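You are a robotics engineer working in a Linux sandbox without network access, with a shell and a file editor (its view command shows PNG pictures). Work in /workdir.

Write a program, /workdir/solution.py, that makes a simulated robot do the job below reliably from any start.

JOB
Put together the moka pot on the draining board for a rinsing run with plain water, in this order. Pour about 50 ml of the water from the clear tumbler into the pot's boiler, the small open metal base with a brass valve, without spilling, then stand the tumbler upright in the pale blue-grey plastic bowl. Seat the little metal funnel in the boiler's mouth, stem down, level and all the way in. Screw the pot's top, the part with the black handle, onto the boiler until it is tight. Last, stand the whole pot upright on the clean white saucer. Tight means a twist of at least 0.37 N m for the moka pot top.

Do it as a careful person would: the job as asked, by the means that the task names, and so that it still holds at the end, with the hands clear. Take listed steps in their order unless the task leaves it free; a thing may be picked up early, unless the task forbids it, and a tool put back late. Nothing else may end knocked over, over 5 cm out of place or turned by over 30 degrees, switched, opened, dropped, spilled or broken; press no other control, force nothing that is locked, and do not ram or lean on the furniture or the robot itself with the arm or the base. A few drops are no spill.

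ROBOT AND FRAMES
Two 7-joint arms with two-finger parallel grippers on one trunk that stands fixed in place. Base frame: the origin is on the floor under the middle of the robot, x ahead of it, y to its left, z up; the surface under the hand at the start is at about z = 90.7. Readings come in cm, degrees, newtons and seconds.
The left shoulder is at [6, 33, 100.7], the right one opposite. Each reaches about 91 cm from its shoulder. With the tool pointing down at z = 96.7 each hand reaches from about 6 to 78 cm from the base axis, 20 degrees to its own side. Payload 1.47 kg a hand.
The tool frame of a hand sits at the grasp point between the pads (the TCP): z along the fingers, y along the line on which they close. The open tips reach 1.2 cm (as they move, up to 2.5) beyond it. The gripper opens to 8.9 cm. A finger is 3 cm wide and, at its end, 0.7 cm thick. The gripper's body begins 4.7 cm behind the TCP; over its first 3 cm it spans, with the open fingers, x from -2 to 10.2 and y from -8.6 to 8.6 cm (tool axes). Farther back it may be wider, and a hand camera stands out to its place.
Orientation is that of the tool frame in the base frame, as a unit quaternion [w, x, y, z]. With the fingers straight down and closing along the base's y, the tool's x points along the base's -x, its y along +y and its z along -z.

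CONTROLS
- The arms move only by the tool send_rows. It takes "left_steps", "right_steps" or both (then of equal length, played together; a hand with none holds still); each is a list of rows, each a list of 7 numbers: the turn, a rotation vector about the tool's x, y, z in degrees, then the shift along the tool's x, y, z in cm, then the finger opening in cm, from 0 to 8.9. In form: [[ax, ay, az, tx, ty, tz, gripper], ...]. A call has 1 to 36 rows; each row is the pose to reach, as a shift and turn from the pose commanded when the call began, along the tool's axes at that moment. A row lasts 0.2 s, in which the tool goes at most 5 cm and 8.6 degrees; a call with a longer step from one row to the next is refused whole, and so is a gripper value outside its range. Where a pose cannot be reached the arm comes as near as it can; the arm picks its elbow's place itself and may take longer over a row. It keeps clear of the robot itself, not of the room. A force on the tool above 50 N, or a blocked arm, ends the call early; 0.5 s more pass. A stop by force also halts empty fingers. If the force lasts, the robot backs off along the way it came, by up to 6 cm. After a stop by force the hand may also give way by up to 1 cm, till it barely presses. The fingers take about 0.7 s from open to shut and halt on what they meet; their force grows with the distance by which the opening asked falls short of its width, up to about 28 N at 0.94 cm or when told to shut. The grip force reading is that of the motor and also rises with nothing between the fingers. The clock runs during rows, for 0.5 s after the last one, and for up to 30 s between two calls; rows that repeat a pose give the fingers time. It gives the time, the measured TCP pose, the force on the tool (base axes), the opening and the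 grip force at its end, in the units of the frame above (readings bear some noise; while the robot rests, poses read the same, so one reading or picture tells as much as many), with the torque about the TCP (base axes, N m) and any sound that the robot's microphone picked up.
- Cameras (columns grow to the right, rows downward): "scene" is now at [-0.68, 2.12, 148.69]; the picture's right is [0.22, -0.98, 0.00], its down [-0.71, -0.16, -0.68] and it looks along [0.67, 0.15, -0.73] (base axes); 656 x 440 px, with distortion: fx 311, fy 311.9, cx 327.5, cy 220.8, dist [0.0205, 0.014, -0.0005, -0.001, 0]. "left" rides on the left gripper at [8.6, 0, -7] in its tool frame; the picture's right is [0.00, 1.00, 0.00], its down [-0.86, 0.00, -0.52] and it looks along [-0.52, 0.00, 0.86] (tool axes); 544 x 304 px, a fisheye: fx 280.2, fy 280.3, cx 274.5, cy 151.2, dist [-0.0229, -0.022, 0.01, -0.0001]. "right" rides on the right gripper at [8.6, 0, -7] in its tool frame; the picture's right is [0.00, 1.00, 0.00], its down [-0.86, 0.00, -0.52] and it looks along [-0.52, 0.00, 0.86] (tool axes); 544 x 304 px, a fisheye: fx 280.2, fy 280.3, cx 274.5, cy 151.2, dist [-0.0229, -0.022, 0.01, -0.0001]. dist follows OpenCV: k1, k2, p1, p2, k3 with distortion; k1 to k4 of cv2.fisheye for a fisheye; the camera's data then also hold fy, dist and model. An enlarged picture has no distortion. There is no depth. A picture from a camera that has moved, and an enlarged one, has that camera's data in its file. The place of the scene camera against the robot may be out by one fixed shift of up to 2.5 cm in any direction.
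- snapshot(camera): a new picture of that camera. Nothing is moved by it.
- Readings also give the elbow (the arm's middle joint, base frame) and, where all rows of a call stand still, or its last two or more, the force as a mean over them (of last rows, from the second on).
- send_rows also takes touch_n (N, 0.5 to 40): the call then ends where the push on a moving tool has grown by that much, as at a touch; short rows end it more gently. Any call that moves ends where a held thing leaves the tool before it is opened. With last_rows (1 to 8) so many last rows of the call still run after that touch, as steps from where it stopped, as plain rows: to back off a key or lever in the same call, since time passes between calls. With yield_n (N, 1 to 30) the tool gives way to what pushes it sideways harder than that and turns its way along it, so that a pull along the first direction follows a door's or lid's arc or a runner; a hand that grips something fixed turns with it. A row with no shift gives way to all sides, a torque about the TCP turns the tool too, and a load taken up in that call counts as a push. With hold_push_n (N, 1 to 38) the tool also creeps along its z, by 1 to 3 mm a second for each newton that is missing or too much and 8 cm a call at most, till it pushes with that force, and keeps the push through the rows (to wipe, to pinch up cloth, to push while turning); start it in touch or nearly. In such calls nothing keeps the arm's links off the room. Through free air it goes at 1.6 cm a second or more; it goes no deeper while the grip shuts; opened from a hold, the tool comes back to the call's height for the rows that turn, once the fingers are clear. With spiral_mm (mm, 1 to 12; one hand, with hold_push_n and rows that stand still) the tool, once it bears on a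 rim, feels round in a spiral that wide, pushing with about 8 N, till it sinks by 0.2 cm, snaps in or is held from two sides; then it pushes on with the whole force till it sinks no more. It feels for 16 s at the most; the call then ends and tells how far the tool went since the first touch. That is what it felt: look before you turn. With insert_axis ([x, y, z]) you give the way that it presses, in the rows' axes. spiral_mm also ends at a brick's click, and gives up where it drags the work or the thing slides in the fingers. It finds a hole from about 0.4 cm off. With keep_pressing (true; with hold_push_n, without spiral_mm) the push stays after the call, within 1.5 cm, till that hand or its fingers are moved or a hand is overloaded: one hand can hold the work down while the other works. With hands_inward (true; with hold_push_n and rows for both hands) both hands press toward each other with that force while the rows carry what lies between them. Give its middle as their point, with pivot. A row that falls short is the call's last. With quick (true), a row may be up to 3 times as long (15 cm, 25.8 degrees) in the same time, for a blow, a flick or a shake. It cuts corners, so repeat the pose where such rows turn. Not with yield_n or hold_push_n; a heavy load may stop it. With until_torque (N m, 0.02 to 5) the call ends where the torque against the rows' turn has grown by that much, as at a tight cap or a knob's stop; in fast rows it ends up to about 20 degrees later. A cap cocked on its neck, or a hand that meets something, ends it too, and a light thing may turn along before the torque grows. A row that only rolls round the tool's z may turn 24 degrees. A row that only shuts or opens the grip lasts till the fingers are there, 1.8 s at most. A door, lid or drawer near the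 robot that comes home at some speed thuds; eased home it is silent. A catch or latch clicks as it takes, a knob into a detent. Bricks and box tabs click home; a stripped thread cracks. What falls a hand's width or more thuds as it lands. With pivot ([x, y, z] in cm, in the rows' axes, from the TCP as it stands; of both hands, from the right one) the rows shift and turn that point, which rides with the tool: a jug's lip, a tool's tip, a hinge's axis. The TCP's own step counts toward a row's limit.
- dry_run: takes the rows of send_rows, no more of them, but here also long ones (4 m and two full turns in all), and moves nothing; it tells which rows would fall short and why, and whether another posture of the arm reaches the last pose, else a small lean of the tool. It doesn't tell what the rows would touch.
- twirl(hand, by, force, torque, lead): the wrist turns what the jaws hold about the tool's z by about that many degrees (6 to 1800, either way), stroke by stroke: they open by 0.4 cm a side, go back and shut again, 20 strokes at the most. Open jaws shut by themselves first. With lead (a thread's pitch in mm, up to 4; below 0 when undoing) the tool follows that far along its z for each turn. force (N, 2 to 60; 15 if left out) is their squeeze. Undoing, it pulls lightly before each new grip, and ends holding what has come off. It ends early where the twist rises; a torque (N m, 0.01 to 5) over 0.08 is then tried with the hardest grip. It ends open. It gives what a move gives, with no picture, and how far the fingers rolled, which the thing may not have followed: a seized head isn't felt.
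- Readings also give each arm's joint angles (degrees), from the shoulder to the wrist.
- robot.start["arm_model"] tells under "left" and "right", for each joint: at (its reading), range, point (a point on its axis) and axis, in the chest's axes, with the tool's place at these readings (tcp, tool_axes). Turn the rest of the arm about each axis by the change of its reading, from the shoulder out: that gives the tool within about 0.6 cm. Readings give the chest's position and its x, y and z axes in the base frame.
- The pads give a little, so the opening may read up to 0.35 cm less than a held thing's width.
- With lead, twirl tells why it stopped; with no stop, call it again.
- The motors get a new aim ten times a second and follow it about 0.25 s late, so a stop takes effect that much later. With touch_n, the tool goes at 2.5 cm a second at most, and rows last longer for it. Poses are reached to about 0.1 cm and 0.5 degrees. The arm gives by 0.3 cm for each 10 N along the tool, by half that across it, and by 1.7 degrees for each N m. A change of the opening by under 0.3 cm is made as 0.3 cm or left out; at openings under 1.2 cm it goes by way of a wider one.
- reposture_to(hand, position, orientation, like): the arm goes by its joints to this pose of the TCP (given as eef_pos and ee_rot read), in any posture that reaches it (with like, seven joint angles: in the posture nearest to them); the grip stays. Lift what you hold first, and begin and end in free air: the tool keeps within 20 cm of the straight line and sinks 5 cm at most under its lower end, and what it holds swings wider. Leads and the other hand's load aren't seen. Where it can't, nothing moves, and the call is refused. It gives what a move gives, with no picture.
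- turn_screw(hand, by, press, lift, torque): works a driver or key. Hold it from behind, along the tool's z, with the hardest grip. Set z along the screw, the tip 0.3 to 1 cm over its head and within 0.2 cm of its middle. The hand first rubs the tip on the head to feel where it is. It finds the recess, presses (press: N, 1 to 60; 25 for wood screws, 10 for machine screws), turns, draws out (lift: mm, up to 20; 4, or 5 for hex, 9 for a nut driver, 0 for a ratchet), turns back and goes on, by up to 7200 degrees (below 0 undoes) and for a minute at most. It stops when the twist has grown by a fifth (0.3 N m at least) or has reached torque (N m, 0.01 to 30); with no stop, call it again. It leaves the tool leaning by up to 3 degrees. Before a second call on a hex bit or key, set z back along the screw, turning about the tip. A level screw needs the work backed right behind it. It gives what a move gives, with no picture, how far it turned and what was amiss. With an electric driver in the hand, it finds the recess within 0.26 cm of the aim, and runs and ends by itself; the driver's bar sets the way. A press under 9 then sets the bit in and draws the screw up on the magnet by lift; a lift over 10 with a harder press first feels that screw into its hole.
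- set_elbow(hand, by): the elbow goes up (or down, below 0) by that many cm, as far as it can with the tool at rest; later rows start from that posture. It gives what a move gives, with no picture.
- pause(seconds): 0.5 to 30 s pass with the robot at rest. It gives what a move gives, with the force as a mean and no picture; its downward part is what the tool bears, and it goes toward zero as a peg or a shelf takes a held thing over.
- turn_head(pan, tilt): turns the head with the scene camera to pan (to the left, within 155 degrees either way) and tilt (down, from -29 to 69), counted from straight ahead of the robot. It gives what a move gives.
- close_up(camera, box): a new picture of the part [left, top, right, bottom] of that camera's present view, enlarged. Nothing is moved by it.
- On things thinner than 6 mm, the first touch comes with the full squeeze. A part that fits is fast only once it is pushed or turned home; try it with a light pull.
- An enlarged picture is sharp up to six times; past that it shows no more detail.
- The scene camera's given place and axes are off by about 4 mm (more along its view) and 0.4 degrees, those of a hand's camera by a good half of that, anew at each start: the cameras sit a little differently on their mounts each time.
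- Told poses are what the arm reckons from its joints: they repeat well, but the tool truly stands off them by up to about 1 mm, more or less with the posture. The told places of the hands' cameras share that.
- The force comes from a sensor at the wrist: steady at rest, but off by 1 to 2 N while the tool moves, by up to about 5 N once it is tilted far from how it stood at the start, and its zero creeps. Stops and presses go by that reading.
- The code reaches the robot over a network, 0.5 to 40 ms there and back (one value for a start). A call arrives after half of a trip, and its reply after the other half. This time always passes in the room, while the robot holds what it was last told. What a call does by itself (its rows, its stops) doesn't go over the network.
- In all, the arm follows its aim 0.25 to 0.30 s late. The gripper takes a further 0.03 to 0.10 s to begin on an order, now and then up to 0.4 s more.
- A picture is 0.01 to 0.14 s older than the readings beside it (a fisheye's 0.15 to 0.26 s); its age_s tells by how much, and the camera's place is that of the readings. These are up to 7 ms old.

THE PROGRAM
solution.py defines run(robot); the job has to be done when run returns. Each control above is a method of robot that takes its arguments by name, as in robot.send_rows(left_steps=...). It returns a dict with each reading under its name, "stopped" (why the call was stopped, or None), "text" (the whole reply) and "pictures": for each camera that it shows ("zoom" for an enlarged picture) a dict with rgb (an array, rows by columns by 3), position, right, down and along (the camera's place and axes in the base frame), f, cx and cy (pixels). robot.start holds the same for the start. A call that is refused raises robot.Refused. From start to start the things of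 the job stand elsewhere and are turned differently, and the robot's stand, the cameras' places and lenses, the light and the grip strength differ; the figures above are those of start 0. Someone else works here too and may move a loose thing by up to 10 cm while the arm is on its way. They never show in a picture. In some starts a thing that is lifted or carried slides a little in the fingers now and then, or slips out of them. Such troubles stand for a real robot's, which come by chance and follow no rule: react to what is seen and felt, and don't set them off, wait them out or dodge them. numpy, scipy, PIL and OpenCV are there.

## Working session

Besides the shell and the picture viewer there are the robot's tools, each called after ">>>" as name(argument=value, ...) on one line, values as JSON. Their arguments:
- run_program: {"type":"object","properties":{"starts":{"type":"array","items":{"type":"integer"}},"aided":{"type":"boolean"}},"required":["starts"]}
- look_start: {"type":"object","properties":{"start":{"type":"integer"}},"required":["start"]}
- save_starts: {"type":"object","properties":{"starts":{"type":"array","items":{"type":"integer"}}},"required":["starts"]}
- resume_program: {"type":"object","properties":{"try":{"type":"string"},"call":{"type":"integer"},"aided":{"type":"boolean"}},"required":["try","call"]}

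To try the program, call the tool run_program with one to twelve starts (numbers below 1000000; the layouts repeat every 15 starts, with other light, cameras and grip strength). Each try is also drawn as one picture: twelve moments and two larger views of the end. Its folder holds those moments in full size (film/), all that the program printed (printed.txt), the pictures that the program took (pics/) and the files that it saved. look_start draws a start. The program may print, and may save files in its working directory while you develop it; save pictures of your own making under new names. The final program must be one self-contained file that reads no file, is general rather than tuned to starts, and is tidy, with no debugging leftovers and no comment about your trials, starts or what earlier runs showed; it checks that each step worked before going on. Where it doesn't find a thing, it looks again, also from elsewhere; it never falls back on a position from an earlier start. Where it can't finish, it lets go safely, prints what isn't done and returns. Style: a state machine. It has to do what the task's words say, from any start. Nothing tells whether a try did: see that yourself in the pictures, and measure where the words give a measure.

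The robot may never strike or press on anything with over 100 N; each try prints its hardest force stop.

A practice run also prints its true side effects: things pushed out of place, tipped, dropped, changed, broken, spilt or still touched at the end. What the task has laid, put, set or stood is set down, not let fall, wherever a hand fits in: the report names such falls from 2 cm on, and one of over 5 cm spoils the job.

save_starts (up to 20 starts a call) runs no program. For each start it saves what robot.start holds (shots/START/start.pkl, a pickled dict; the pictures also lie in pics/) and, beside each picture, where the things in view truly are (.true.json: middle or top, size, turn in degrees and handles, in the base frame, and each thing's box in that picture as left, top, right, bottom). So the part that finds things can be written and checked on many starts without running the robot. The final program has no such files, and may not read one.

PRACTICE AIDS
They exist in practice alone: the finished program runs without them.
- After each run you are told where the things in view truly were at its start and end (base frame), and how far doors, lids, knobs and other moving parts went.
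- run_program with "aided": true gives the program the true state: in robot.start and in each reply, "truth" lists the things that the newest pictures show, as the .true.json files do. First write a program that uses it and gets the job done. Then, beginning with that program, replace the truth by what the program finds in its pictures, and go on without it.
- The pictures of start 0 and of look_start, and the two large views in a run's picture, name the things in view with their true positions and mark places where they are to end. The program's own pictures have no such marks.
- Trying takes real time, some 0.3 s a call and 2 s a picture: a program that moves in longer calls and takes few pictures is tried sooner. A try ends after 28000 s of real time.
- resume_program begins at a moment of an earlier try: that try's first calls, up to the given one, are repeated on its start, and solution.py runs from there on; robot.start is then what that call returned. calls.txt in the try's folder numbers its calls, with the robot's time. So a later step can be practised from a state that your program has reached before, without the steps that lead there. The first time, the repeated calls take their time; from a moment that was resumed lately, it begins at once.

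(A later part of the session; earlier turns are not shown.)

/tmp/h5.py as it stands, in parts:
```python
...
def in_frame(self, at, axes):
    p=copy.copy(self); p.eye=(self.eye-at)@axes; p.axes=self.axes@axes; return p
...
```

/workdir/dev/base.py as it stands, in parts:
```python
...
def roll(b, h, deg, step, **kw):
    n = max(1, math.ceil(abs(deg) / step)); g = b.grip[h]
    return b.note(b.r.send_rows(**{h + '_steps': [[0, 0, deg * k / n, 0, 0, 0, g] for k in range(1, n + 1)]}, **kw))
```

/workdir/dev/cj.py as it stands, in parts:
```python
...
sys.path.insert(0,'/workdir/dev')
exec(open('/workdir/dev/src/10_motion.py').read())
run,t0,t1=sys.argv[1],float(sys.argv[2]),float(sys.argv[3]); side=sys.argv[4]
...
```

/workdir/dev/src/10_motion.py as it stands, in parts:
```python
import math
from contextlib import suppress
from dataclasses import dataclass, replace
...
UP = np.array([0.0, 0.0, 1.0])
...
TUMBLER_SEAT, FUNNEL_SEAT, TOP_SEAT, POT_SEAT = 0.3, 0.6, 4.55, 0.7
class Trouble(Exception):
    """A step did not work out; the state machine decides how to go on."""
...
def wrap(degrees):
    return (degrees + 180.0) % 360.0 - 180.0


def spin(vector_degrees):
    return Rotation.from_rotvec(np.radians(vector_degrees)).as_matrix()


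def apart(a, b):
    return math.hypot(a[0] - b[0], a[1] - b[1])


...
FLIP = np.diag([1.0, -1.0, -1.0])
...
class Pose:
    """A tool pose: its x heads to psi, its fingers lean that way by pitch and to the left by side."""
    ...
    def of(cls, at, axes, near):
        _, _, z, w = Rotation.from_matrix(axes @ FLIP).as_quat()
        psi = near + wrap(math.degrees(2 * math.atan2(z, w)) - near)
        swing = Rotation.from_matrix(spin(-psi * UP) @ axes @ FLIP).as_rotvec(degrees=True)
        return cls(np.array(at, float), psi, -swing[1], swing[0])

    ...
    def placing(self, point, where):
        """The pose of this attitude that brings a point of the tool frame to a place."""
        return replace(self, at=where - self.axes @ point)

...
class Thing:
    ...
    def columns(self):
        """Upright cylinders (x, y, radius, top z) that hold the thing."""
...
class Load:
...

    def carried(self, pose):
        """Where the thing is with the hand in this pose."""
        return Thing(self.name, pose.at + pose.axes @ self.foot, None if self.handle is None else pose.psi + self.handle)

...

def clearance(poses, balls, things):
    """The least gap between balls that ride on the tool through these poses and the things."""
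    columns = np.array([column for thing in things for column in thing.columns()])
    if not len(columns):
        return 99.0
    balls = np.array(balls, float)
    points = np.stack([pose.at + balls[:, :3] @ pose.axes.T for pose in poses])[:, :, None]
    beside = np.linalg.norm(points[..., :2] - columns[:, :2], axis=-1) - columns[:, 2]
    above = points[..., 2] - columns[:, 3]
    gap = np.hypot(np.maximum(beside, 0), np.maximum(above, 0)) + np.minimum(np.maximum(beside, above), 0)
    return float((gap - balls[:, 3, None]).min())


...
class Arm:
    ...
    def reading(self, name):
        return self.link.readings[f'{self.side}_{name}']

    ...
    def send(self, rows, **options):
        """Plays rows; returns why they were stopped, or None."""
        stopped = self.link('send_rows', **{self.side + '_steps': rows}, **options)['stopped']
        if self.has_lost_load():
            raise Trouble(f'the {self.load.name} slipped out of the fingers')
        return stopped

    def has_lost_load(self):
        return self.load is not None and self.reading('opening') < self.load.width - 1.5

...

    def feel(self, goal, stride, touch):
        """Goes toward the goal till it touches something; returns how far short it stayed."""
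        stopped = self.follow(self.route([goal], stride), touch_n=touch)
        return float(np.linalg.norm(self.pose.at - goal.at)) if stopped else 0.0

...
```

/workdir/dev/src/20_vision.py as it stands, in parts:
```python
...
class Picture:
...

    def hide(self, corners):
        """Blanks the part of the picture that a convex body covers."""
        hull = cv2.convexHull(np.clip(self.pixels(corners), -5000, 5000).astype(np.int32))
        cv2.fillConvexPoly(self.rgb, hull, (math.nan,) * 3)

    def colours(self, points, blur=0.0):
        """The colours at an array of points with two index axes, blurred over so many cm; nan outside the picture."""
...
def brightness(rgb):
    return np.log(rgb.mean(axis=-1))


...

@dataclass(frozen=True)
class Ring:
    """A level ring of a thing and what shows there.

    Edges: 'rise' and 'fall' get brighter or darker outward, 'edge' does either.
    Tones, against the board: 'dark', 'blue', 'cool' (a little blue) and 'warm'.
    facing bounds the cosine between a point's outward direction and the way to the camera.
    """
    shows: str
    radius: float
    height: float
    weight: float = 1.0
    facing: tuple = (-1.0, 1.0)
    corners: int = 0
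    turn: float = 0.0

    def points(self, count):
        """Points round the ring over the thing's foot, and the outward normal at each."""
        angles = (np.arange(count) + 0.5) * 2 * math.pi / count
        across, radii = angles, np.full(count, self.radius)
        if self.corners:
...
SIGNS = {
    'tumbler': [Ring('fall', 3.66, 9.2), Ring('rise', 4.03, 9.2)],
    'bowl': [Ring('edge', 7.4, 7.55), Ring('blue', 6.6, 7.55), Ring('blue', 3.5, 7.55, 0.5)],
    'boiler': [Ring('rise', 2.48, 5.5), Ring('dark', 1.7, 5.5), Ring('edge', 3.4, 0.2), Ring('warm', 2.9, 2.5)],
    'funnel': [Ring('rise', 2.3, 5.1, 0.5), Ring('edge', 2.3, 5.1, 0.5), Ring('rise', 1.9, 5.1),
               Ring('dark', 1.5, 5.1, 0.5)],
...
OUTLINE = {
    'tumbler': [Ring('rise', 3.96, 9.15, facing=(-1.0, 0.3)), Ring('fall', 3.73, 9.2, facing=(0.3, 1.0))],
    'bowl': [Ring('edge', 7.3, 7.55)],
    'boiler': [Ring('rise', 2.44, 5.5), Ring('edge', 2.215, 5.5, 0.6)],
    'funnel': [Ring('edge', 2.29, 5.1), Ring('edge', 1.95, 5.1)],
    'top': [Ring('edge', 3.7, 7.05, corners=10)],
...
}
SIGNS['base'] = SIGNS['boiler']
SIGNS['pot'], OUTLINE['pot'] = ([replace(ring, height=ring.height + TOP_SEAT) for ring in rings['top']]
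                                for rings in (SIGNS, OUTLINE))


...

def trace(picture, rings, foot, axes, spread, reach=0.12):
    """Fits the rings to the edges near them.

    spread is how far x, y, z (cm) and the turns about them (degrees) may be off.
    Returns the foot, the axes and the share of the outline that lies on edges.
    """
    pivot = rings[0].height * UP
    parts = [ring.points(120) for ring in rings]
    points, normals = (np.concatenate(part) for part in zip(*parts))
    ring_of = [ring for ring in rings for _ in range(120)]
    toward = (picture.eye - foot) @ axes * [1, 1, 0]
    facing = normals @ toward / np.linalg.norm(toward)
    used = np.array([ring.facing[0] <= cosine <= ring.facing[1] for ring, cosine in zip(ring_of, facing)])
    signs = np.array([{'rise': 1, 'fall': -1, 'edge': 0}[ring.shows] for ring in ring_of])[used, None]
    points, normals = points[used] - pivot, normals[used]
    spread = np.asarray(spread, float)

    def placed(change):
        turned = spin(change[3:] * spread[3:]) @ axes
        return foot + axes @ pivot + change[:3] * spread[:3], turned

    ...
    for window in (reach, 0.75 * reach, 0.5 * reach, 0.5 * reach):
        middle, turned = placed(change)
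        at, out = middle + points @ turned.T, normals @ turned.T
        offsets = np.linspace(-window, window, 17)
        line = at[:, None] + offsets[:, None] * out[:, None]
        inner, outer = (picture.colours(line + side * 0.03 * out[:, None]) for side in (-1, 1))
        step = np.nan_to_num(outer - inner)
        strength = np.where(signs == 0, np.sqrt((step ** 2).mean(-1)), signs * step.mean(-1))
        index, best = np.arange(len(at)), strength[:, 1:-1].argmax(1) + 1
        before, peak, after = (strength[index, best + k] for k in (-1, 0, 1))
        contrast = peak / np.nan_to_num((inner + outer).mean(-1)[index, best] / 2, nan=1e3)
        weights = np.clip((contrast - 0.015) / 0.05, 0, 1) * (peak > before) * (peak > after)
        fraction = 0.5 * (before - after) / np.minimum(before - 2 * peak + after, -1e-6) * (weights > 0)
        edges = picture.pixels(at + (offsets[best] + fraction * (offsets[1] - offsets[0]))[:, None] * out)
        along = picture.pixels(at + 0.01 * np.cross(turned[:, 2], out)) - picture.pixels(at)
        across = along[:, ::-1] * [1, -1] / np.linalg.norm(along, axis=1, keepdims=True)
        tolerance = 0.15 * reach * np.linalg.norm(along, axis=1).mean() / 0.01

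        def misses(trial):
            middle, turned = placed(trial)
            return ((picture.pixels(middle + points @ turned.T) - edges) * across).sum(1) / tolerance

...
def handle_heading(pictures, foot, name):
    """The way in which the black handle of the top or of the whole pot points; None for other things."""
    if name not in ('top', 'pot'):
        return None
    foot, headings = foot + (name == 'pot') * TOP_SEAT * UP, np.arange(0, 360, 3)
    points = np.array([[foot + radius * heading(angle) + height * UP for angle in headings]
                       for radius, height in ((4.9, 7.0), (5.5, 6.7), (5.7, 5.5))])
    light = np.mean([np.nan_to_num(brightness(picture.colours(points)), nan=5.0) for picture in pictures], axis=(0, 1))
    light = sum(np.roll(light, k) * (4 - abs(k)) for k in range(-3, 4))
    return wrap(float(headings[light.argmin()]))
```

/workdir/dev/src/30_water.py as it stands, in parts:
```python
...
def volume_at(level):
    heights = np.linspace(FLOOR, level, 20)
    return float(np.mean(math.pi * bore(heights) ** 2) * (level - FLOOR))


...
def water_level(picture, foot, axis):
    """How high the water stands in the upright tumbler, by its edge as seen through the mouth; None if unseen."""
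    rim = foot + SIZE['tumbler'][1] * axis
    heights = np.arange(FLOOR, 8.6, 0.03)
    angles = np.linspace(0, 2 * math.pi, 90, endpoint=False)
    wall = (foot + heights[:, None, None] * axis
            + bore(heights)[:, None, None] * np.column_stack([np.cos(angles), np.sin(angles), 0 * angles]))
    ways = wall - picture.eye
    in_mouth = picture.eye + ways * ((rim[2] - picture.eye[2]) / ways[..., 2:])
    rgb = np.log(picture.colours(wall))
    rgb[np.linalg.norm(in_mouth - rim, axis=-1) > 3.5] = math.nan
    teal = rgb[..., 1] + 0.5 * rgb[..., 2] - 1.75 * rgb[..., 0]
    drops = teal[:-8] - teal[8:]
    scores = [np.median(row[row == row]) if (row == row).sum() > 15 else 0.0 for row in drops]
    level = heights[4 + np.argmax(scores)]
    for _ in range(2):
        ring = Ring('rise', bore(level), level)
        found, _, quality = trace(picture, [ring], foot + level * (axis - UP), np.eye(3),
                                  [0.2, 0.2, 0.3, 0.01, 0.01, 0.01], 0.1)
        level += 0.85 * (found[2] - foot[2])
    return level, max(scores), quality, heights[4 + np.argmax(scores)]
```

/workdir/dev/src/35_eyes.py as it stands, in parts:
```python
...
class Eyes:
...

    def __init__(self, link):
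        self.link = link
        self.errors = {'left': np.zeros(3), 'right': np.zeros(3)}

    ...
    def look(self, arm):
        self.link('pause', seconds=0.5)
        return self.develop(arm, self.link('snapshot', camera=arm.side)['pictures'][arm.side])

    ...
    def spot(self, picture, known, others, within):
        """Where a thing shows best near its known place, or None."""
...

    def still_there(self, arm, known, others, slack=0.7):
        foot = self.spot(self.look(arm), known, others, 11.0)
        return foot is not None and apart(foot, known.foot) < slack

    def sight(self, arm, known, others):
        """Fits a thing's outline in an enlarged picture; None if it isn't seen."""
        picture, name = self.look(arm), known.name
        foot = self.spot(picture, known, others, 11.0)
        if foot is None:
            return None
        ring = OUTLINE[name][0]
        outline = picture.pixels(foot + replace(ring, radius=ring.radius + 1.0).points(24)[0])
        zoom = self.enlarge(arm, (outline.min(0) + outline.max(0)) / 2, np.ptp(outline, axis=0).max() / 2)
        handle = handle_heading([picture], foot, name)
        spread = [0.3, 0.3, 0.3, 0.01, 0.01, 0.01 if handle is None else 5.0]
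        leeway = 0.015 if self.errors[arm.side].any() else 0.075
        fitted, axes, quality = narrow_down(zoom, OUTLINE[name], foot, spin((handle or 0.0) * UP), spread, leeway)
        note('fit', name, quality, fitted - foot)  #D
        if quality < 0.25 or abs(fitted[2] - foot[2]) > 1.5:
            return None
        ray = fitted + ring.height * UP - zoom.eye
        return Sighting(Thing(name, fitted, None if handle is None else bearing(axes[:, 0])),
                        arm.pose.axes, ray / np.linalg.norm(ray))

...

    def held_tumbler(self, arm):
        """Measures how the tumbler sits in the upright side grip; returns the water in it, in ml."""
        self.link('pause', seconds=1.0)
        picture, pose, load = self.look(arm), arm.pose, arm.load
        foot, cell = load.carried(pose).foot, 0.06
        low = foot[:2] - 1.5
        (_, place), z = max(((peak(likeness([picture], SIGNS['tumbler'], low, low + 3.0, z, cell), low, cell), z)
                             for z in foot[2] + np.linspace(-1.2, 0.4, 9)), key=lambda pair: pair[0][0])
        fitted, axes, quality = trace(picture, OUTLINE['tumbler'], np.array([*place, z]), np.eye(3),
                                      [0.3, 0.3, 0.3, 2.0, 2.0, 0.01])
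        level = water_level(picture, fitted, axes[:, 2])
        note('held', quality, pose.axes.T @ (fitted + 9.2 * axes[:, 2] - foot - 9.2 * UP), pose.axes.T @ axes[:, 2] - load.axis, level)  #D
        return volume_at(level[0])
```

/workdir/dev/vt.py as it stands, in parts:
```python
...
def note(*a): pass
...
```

```bash
cd /workdir/dev; mkdir -p old/src2; cp src/* old/src2/; python3 - <<'E'
import re
p='src/10_motion.py'; s=open(p).read()
def rep(a,b,cnt=1):
    global s
    assert s.count(a)>=1, a
    s=s.replace(a,b,cnt)
rep("import math\n","import copy\nimport math\n")
rep('''def apart(a, b):''','''def swing(start, end):
    """The shortest turn from one direction to another, as a rotation vector in degrees."""
    axis = np.cross(start, end)
    length = np.linalg.norm(axis)
    return axis * math.degrees(math.atan2(length, start @ end)) / max(length, 1e-9)


def apart(a, b):''')
rep('''        swing = Rotation.from_matrix(spin(-psi * UP) @ axes @ FLIP).as_rotvec(degrees=True)
        return cls(np.array(at, float), psi, -swing[1], swing[0])''','''        side, back, _ = Rotation.from_matrix(spin(-psi * UP) @ axes @ FLIP).as_rotvec(degrees=True)
        return cls(np.array(at, float), psi, -back, side)''')
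a=s.index('@dataclass\nclass Load:'); b=s.index('    def carried(self')
s=s[:a]+'''@dataclass
class Load:
    """A held thing: its foot and upward axis in the tool frame, its handle's heading from the hand's, its slide."""
    name: str
    foot: np.ndarray
    axis: np.ndarray
    width: float
    handle: float = None
    slid: float = 0.0

    @property
    def from_side(self):
        return self.axis[0] > 0.6

    def standing(self, foot, psi):
        """The hand's pose in which the thing stands upright at foot."""
        side, back, _ = swing(FLIP @ self.axis, UP)
        return Pose(foot, psi, -back, side).placing(self.foot, foot)

'''+s[b:]
rep('''def clearance(poses, balls, things):''','''def swept(poses, balls):
    """The middles and radii of balls that ride on the tool through these poses."""
    balls = np.array(balls, float)
    return np.concatenate([pose.at + balls[:, :3] @ pose.axes.T for pose in poses]), np.tile(balls[:, 3], len(poses))


def intrusion(poses, balls):
    """How far the balls get into the back of the board, where a basket and other washing-up stand on the right."""
    middles, radii = swept(poses, balls)
    x, y, z = middles.T
    return max(0.0, (x + radii - np.where((y - radii < 4.0) & (z - radii < 106.5), 64.5, 74.0)).max())


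def clearance(poses, balls, things):''')
rep('''    """The least gap between balls that ride on the tool through these poses and the things."""''','''    """The least gap between the balls and the things."""''')
rep('''    balls = np.array(balls, float)
    points = np.stack([pose.at + balls[:, :3] @ pose.axes.T for pose in poses])[:, :, None]
    beside = np.linalg.norm(points[..., :2] - columns[:, :2], axis=-1) - columns[:, 2]
    above = points[..., 2] - columns[:, 3]
''','''    middles, radii = swept(poses, balls)
    beside = np.linalg.norm(middles[:, None, :2] - columns[:, :2], axis=-1) - columns[:, 2]
    above = middles[:, None, 2] - columns[:, 3]
''')
rep("(gap - balls[:, 3, None]).min()","(gap - radii[:, None]).min()")
rep("self.reading('opening') < self.load.width - 1.5","self.reading('opening') < max(self.load.width - 1.5, self.asked + 0.15)")
rep('''    def feel(self, goal, stride, touch):''','''    def screw(self, degrees, **options):
        """Turns the load about its own axis, clockwise as seen from above."""
        load = self.load
        turns = np.linspace(0, degrees, max(2, math.ceil(degrees / 8.3)) + 1)[1:, None] * -load.axis
        return self.send([[*turn.tolist(), *(load.foot - spin(turn) @ load.foot).tolist(), self.asked]
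                          for turn in turns], **options)

    def feel(self, goal, stride, touch):''')
open(p,'w').write(s)

p='src/20_vision.py'; s=open(p).read()
rep('''    def hide(self, corners):''','''    def in_frame(self, origin, axes):
        """The same picture with its camera's place told in another frame."""
        picture = copy.copy(self)
        picture.eye, picture.axes = (self.eye - origin) @ axes, self.axes @ axes
        return picture

    def slopes(self, blur):
        """The way in which it gets brighter at each pixel, with a length that nears 1 at a clear edge."""
        light = cv2.GaussianBlur(brightness(self.rgb), (0, 0), blur)
        slopes = np.nan_to_num(np.stack(np.gradient(light)[::-1], axis=-1)) * blur
        return slopes / np.sqrt((slopes ** 2).sum(-1, keepdims=True) + 0.025 ** 2)

    def hide(self, corners):''')
rep('''SIGNS['base'] = SIGNS['boiler']
SIGNS['pot'], OUTLINE['pot'] = ([replace(ring, height=ring.height + TOP_SEAT) for ring in rings['top']]
                                for rings in (SIGNS, OUTLINE))
''','''
# The edges that show of a thing between the fingers, from the grip down.
HELD = {
    'tumbler': OUTLINE['tumbler'], 'boiler': OUTLINE['boiler'], 'base': OUTLINE['base'],
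    'funnel': [Ring('rise', 1.967, 4.92), Ring('edge', 2.313, 4.92), Ring('edge', 2.07, 3.05, facing=(0.3, 1.0))],
    'top': [Ring('edge', 3.62, 6.88, facing=(0.7, 1.0), corners=10), Ring('edge', 2.79, 1.31, facing=(0.0, 1.0)),
            Ring('edge', 2.49, 1.31, facing=(0.4, 1.0), corners=10), Ring('edge', 2.76, -0.05, facing=(0.3, 1.0))],
}
SIGNS['base'] = SIGNS['boiler']
SIGNS['pot'], OUTLINE['pot'], HELD['pot'] = ([replace(ring, height=ring.height + TOP_SEAT) for ring in rings['top']]
                                             for rings in (SIGNS, OUTLINE, HELD))
''')
rep('''def trace(picture, rings, foot, axes, spread, reach=0.12):''','''def visible(rings, count, eye):
    """The rings' points that show from the eye (in the thing's frame), their normals and the signs of their edges."""
    parts = []
    for ring in rings:
        points, normals = ring.points(count)
        cosines = normals[:, :2] @ eye[:2] / np.linalg.norm(eye[:2])
        used = (ring.facing[0] - 1e-6 <= cosines) & (cosines <= ring.facing[1] + 1e-6)
        parts.append((points[used], normals[used], np.full(used.sum(), {'rise': 1, 'fall': -1, 'edge': 0}[ring.shows])))
    return (np.concatenate(part) for part in zip(*parts))


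def agreement(picture, slopes, points, tangents, signs):
    """How well an edge with each tangent and sign shows at each point (-1 to 1)."""
    pixels = picture.pixels(points)
    along = picture.pixels(points + 0.01 * tangents) - pixels
    along /= np.linalg.norm(along, axis=-1, keepdims=True) + 1e-9
    seen = cv2.remap(slopes, pixels.astype(np.float32), None, cv2.INTER_LINEAR)
    across = seen[..., 1] * along[..., 0] - seen[..., 0] * along[..., 1]
    return np.where(signs == 0, across, signs * abs(across)) * across - (seen * along).sum(-1) ** 2


def search(picture, rings, foot, axes, spread):
    """Tries placements all round a rough one, ever closer round the best; spread is as for trace."""
    pivot, spread = rings[0].height * UP, np.asarray(spread)
    points, normals, signs = visible(rings, 48, (picture.eye - foot) @ axes)
    random, kept = np.random.default_rng(0), np.zeros((1, 6))
    for blur, step in ((4.0, 1.0), (3.0, 0.4), (2.0, 0.2), (1.5, 0.1)):
        trials = np.vstack([kept, random.choice(kept, 3000) + step * random.normal(size=(3000, 6))])
        turned = (spin(trials[:, 3:] * spread[3:]) @ axes).transpose(0, 2, 1)
        feet = foot + axes @ pivot + trials[:, :3] * spread[:3] - pivot @ turned
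        scores = agreement(picture, picture.slopes(blur), feet[:, None] + points @ turned,
                           np.cross(UP, normals) @ turned, signs).mean(1) - 0.01 * (trials ** 2).sum(1)
        kept = trials[np.argsort(-scores)[:40]]
    return feet[scores.argmax()], turned[scores.argmax()].T


def trace(picture, rings, foot, axes, spread, reach=0.12):''')
a=s.index("    pivot = rings[0].height * UP\n    parts = [ring.points(120)"); b=s.index("    def placed(change):")
s=s[:a]+'''    pivot, spread = rings[0].height * UP, np.asarray(spread, float)
    points, normals, signs = visible(rings, 120, (picture.eye - foot) @ axes)
    points, signs = points - pivot, signs[:, None]

'''+s[b:]
rep('''        index, best = np.arange(len(at)), strength[:, 1:-1].argmax(1) + 1
        before, peak, after = (strength[index, best + k] for k in (-1, 0, 1))
        contrast = peak / np.nan_to_num((inner + outer).mean(-1)[index, best] / 2, nan=1e3)
        weights = np.clip((contrast - 0.015) / 0.05, 0, 1) * (peak > before) * (peak > after)
        fraction = 0.5 * (before - after) / np.minimum(before - 2 * peak + after, -1e-6) * (weights > 0)
        edges = picture.pixels(at + (offsets[best] + fraction''','''        index, strongest = np.arange(len(at)), strength[:, 1:-1].argmax(1) + 1
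        before, crest, after = (strength[index, strongest + k] for k in (-1, 0, 1))
        contrast = crest / np.nan_to_num((inner + outer).mean(-1)[index, strongest] / 2, nan=1e3)
        weights = np.clip((contrast - 0.015) / 0.05, 0, 1) * (crest > before) * (crest > after)
        fraction = 0.5 * (before - after) / np.minimum(before - 2 * crest + after, -1e-6) * (weights > 0)
        edges = picture.pixels(at + (offsets[strongest] + fraction''')
a=s.index("                       for radius, height in ((4.9, 7.0)")
s=s[:a]+'''                       for radius, height in ((4.6, 7.0), (5.0, 7.0), (5.4, 6.2), (5.7, 4.5))])
    light = np.array([brightness(picture.colours(points)) for picture in pictures])
    beside = np.fmin(np.roll(light, 5, axis=-1), np.roll(light, -5, axis=-1))
    darker = np.nan_to_num(beside - light).sum(axis=(0, 1))
    return wrap(float(headings[sum(np.roll(darker, k) * (3 - abs(k)) for k in range(-2, 3)).argmax()]))
'''
open(p,'w').write(s)

p='src/30_water.py'; s=open(p).read()
rep('''    level = heights[4 + np.argmax(scores)]
''','''    note('level', max(scores), heights[4 + np.argmax(scores)])  #D
    if max(scores) < 0.08:
        return None
    level = heights[4 + np.argmax(scores)]
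''')
rep('''        found, _, quality = trace(picture, [ring], foot + level * (axis - UP), np.eye(3),
                                  [0.2, 0.2, 0.3, 0.01, 0.01, 0.01], 0.1)''','''        found = trace(picture, [ring], foot + level * (axis - UP), np.eye(3), [0.2, 0.2, 0.3, 0.01, 0.01, 0.01], 0.1)[0]''')
rep("    return level, max(scores), quality, heights[4 + np.argmax(scores)]","    return level")
open(p,'w').write(s)

p='src/35_eyes.py'; s=open(p).read()
rep('''    def __init__(self, link):''','''    # How far each held thing is likely to move in the fingers: ahead, sideways, down (cm) and about them (degrees).
    PLAY = {'tumbler': (0.5, 0.1, 0.5, 2.0, 5.0, 0.01), 'top': (0.15, 0.1, 0.4, 5.0, 2.0, 1.0),
            'funnel': (0.2, 0.1, 0.3, 4.0, 3.0, 0.01)}
    PLAY.update(pot=PLAY['top'], boiler=PLAY['funnel'], base=PLAY['funnel'])

    def __init__(self, link):''')
a=s.index("    def still_there("); b=s.index("    def sight(")
s=s[:a]+'''    def still_there(self, arm, known, others):
        picture = self.look(arm)
        quality = trace(picture, OUTLINE[known.name], known.foot, spin((known.handle or 0.0) * UP),
                        [0.15, 0.15, 0.1, 0.01, 0.01, 0.01], 0.25)[2]
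        note('outline', known.name, quality)  #D
        if quality > (0.38 if known.name == 'saucer' else 0.55):
            return True
        foot = self.spot(picture, known, others, 11.0)
        return foot is not None and apart(foot, known.foot) < 1.0

'''+s[b:]
a=s.index("    def held_tumbler(")
s=s[:a]+'''    def check_load(self, arm):
        """Measures how the load sits in the fingers now; returns the picture with the thing's foot and axis in it."""
        picture, pose, load = self.look(arm), arm.pose, arm.load
        rings, play, frame = HELD[load.name], np.array(self.PLAY[load.name]), pose.axes @ FLIP
        inside = picture.in_frame(pose.at, frame)
        believed = FLIP @ load.foot, spin(swing(UP, FLIP @ load.axis)) @ spin((load.handle or 0.0) * UP)
        fits = [trace(inside, rings, *start, play / 2, 0.1) for start in (believed, search(inside, rings, *believed, play))]
        foot, axes, quality = fits[int(fits[1][2] > fits[0][2] + 0.03)]
        note('held', load.name, 'q', [fits[0][2], fits[1][2]], 'low', foot + rings[-1].height * axes[:, 2] - believed[0] - rings[-1].height * believed[1][:, 2], 'turn', swing(believed[1][:, 2], axes[:, 2]))  #D
        if quality < 0.35:
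            return picture, load.carried(pose).foot, pose.axes @ load.axis
        axis = FLIP @ axes[:, 2] if np.linalg.norm(swing(FLIP @ axes[:, 2], load.axis)) > 2.0 else load.axis
        moved = replace(load, axis=axis, foot=FLIP @ (foot + rings[-1].height * axes[:, 2]) - rings[-1].height * axis)
        grip = -load.foot @ load.axis
        moved.slid = load.slid + moved.foot + grip * moved.axis - load.foot - grip * load.axis
        arm.load = moved
        return picture, pose.at + frame @ foot, frame @ axes[:, 2]

    def water(self, arm):
        """The water in the upright tumbler in the hand, in ml."""
        for _ in range(2):
            self.link('pause', seconds=1.0)
            level = water_level(*self.check_load(arm))
            if level is not None:
                return volume_at(level)
        raise Trouble('no water can be seen in the tumbler')
'''
open(p,'w').write(s)
E
sed -n '/^def water_level/,$p' src/30_water.py; grep -h "^held" ../runs/02[34]*/notes.txt | awk '{print $(NF-2)}' | sort -n | head -5
```

```text
def water_level(picture, foot, axis):
    """How high the water stands in the upright tumbler, by its edge as seen through the mouth; None if unseen."""
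    rim = foot + SIZE['tumbler'][1] * axis
    heights = np.arange(FLOOR, 8.6, 0.03)
    angles = np.linspace(0, 2 * math.pi, 90, endpoint=False)
    wall = (foot + heights[:, None, None] * axis
            + bore(heights)[:, None, None] * np.column_stack([np.cos(angles), np.sin(angles), 0 * angles]))
    ways = wall - picture.eye
    in_mouth = picture.eye + ways * ((rim[2] - picture.eye[2]) / ways[..., 2:])
    rgb = np.log(picture.colours(wall))
    rgb[np.linalg.norm(in_mouth - rim, axis=-1) > 3.5] = math.nan
    teal = rgb[..., 1] + 0.5 * rgb[..., 2] - 1.75 * rgb[..., 0]
    drops = teal[:-8] - teal[8:]
    scores = [np.median(row[row == row]) if (row == row).sum() > 15 else 0.0 for row in drops]
    note('level', max(scores), heights[4 + np.argmax(scores)])  #D
    if max(scores) < 0.08:
        return None
    level = heights[4 + np.argmax(scores)]
    for _ in range(2):
        ring = Ring('rise', bore(level), level)
        found = trace(picture, [ring], foot + level * (axis - UP), np.eye(3), [0.2, 0.2, 0.3, 0.01, 0.01, 0.01], 0.1)[0]
        level += 0.85 * (found[2] - foot[2])
    return level
0.08
0.09
0.09
0.09
0.13
```

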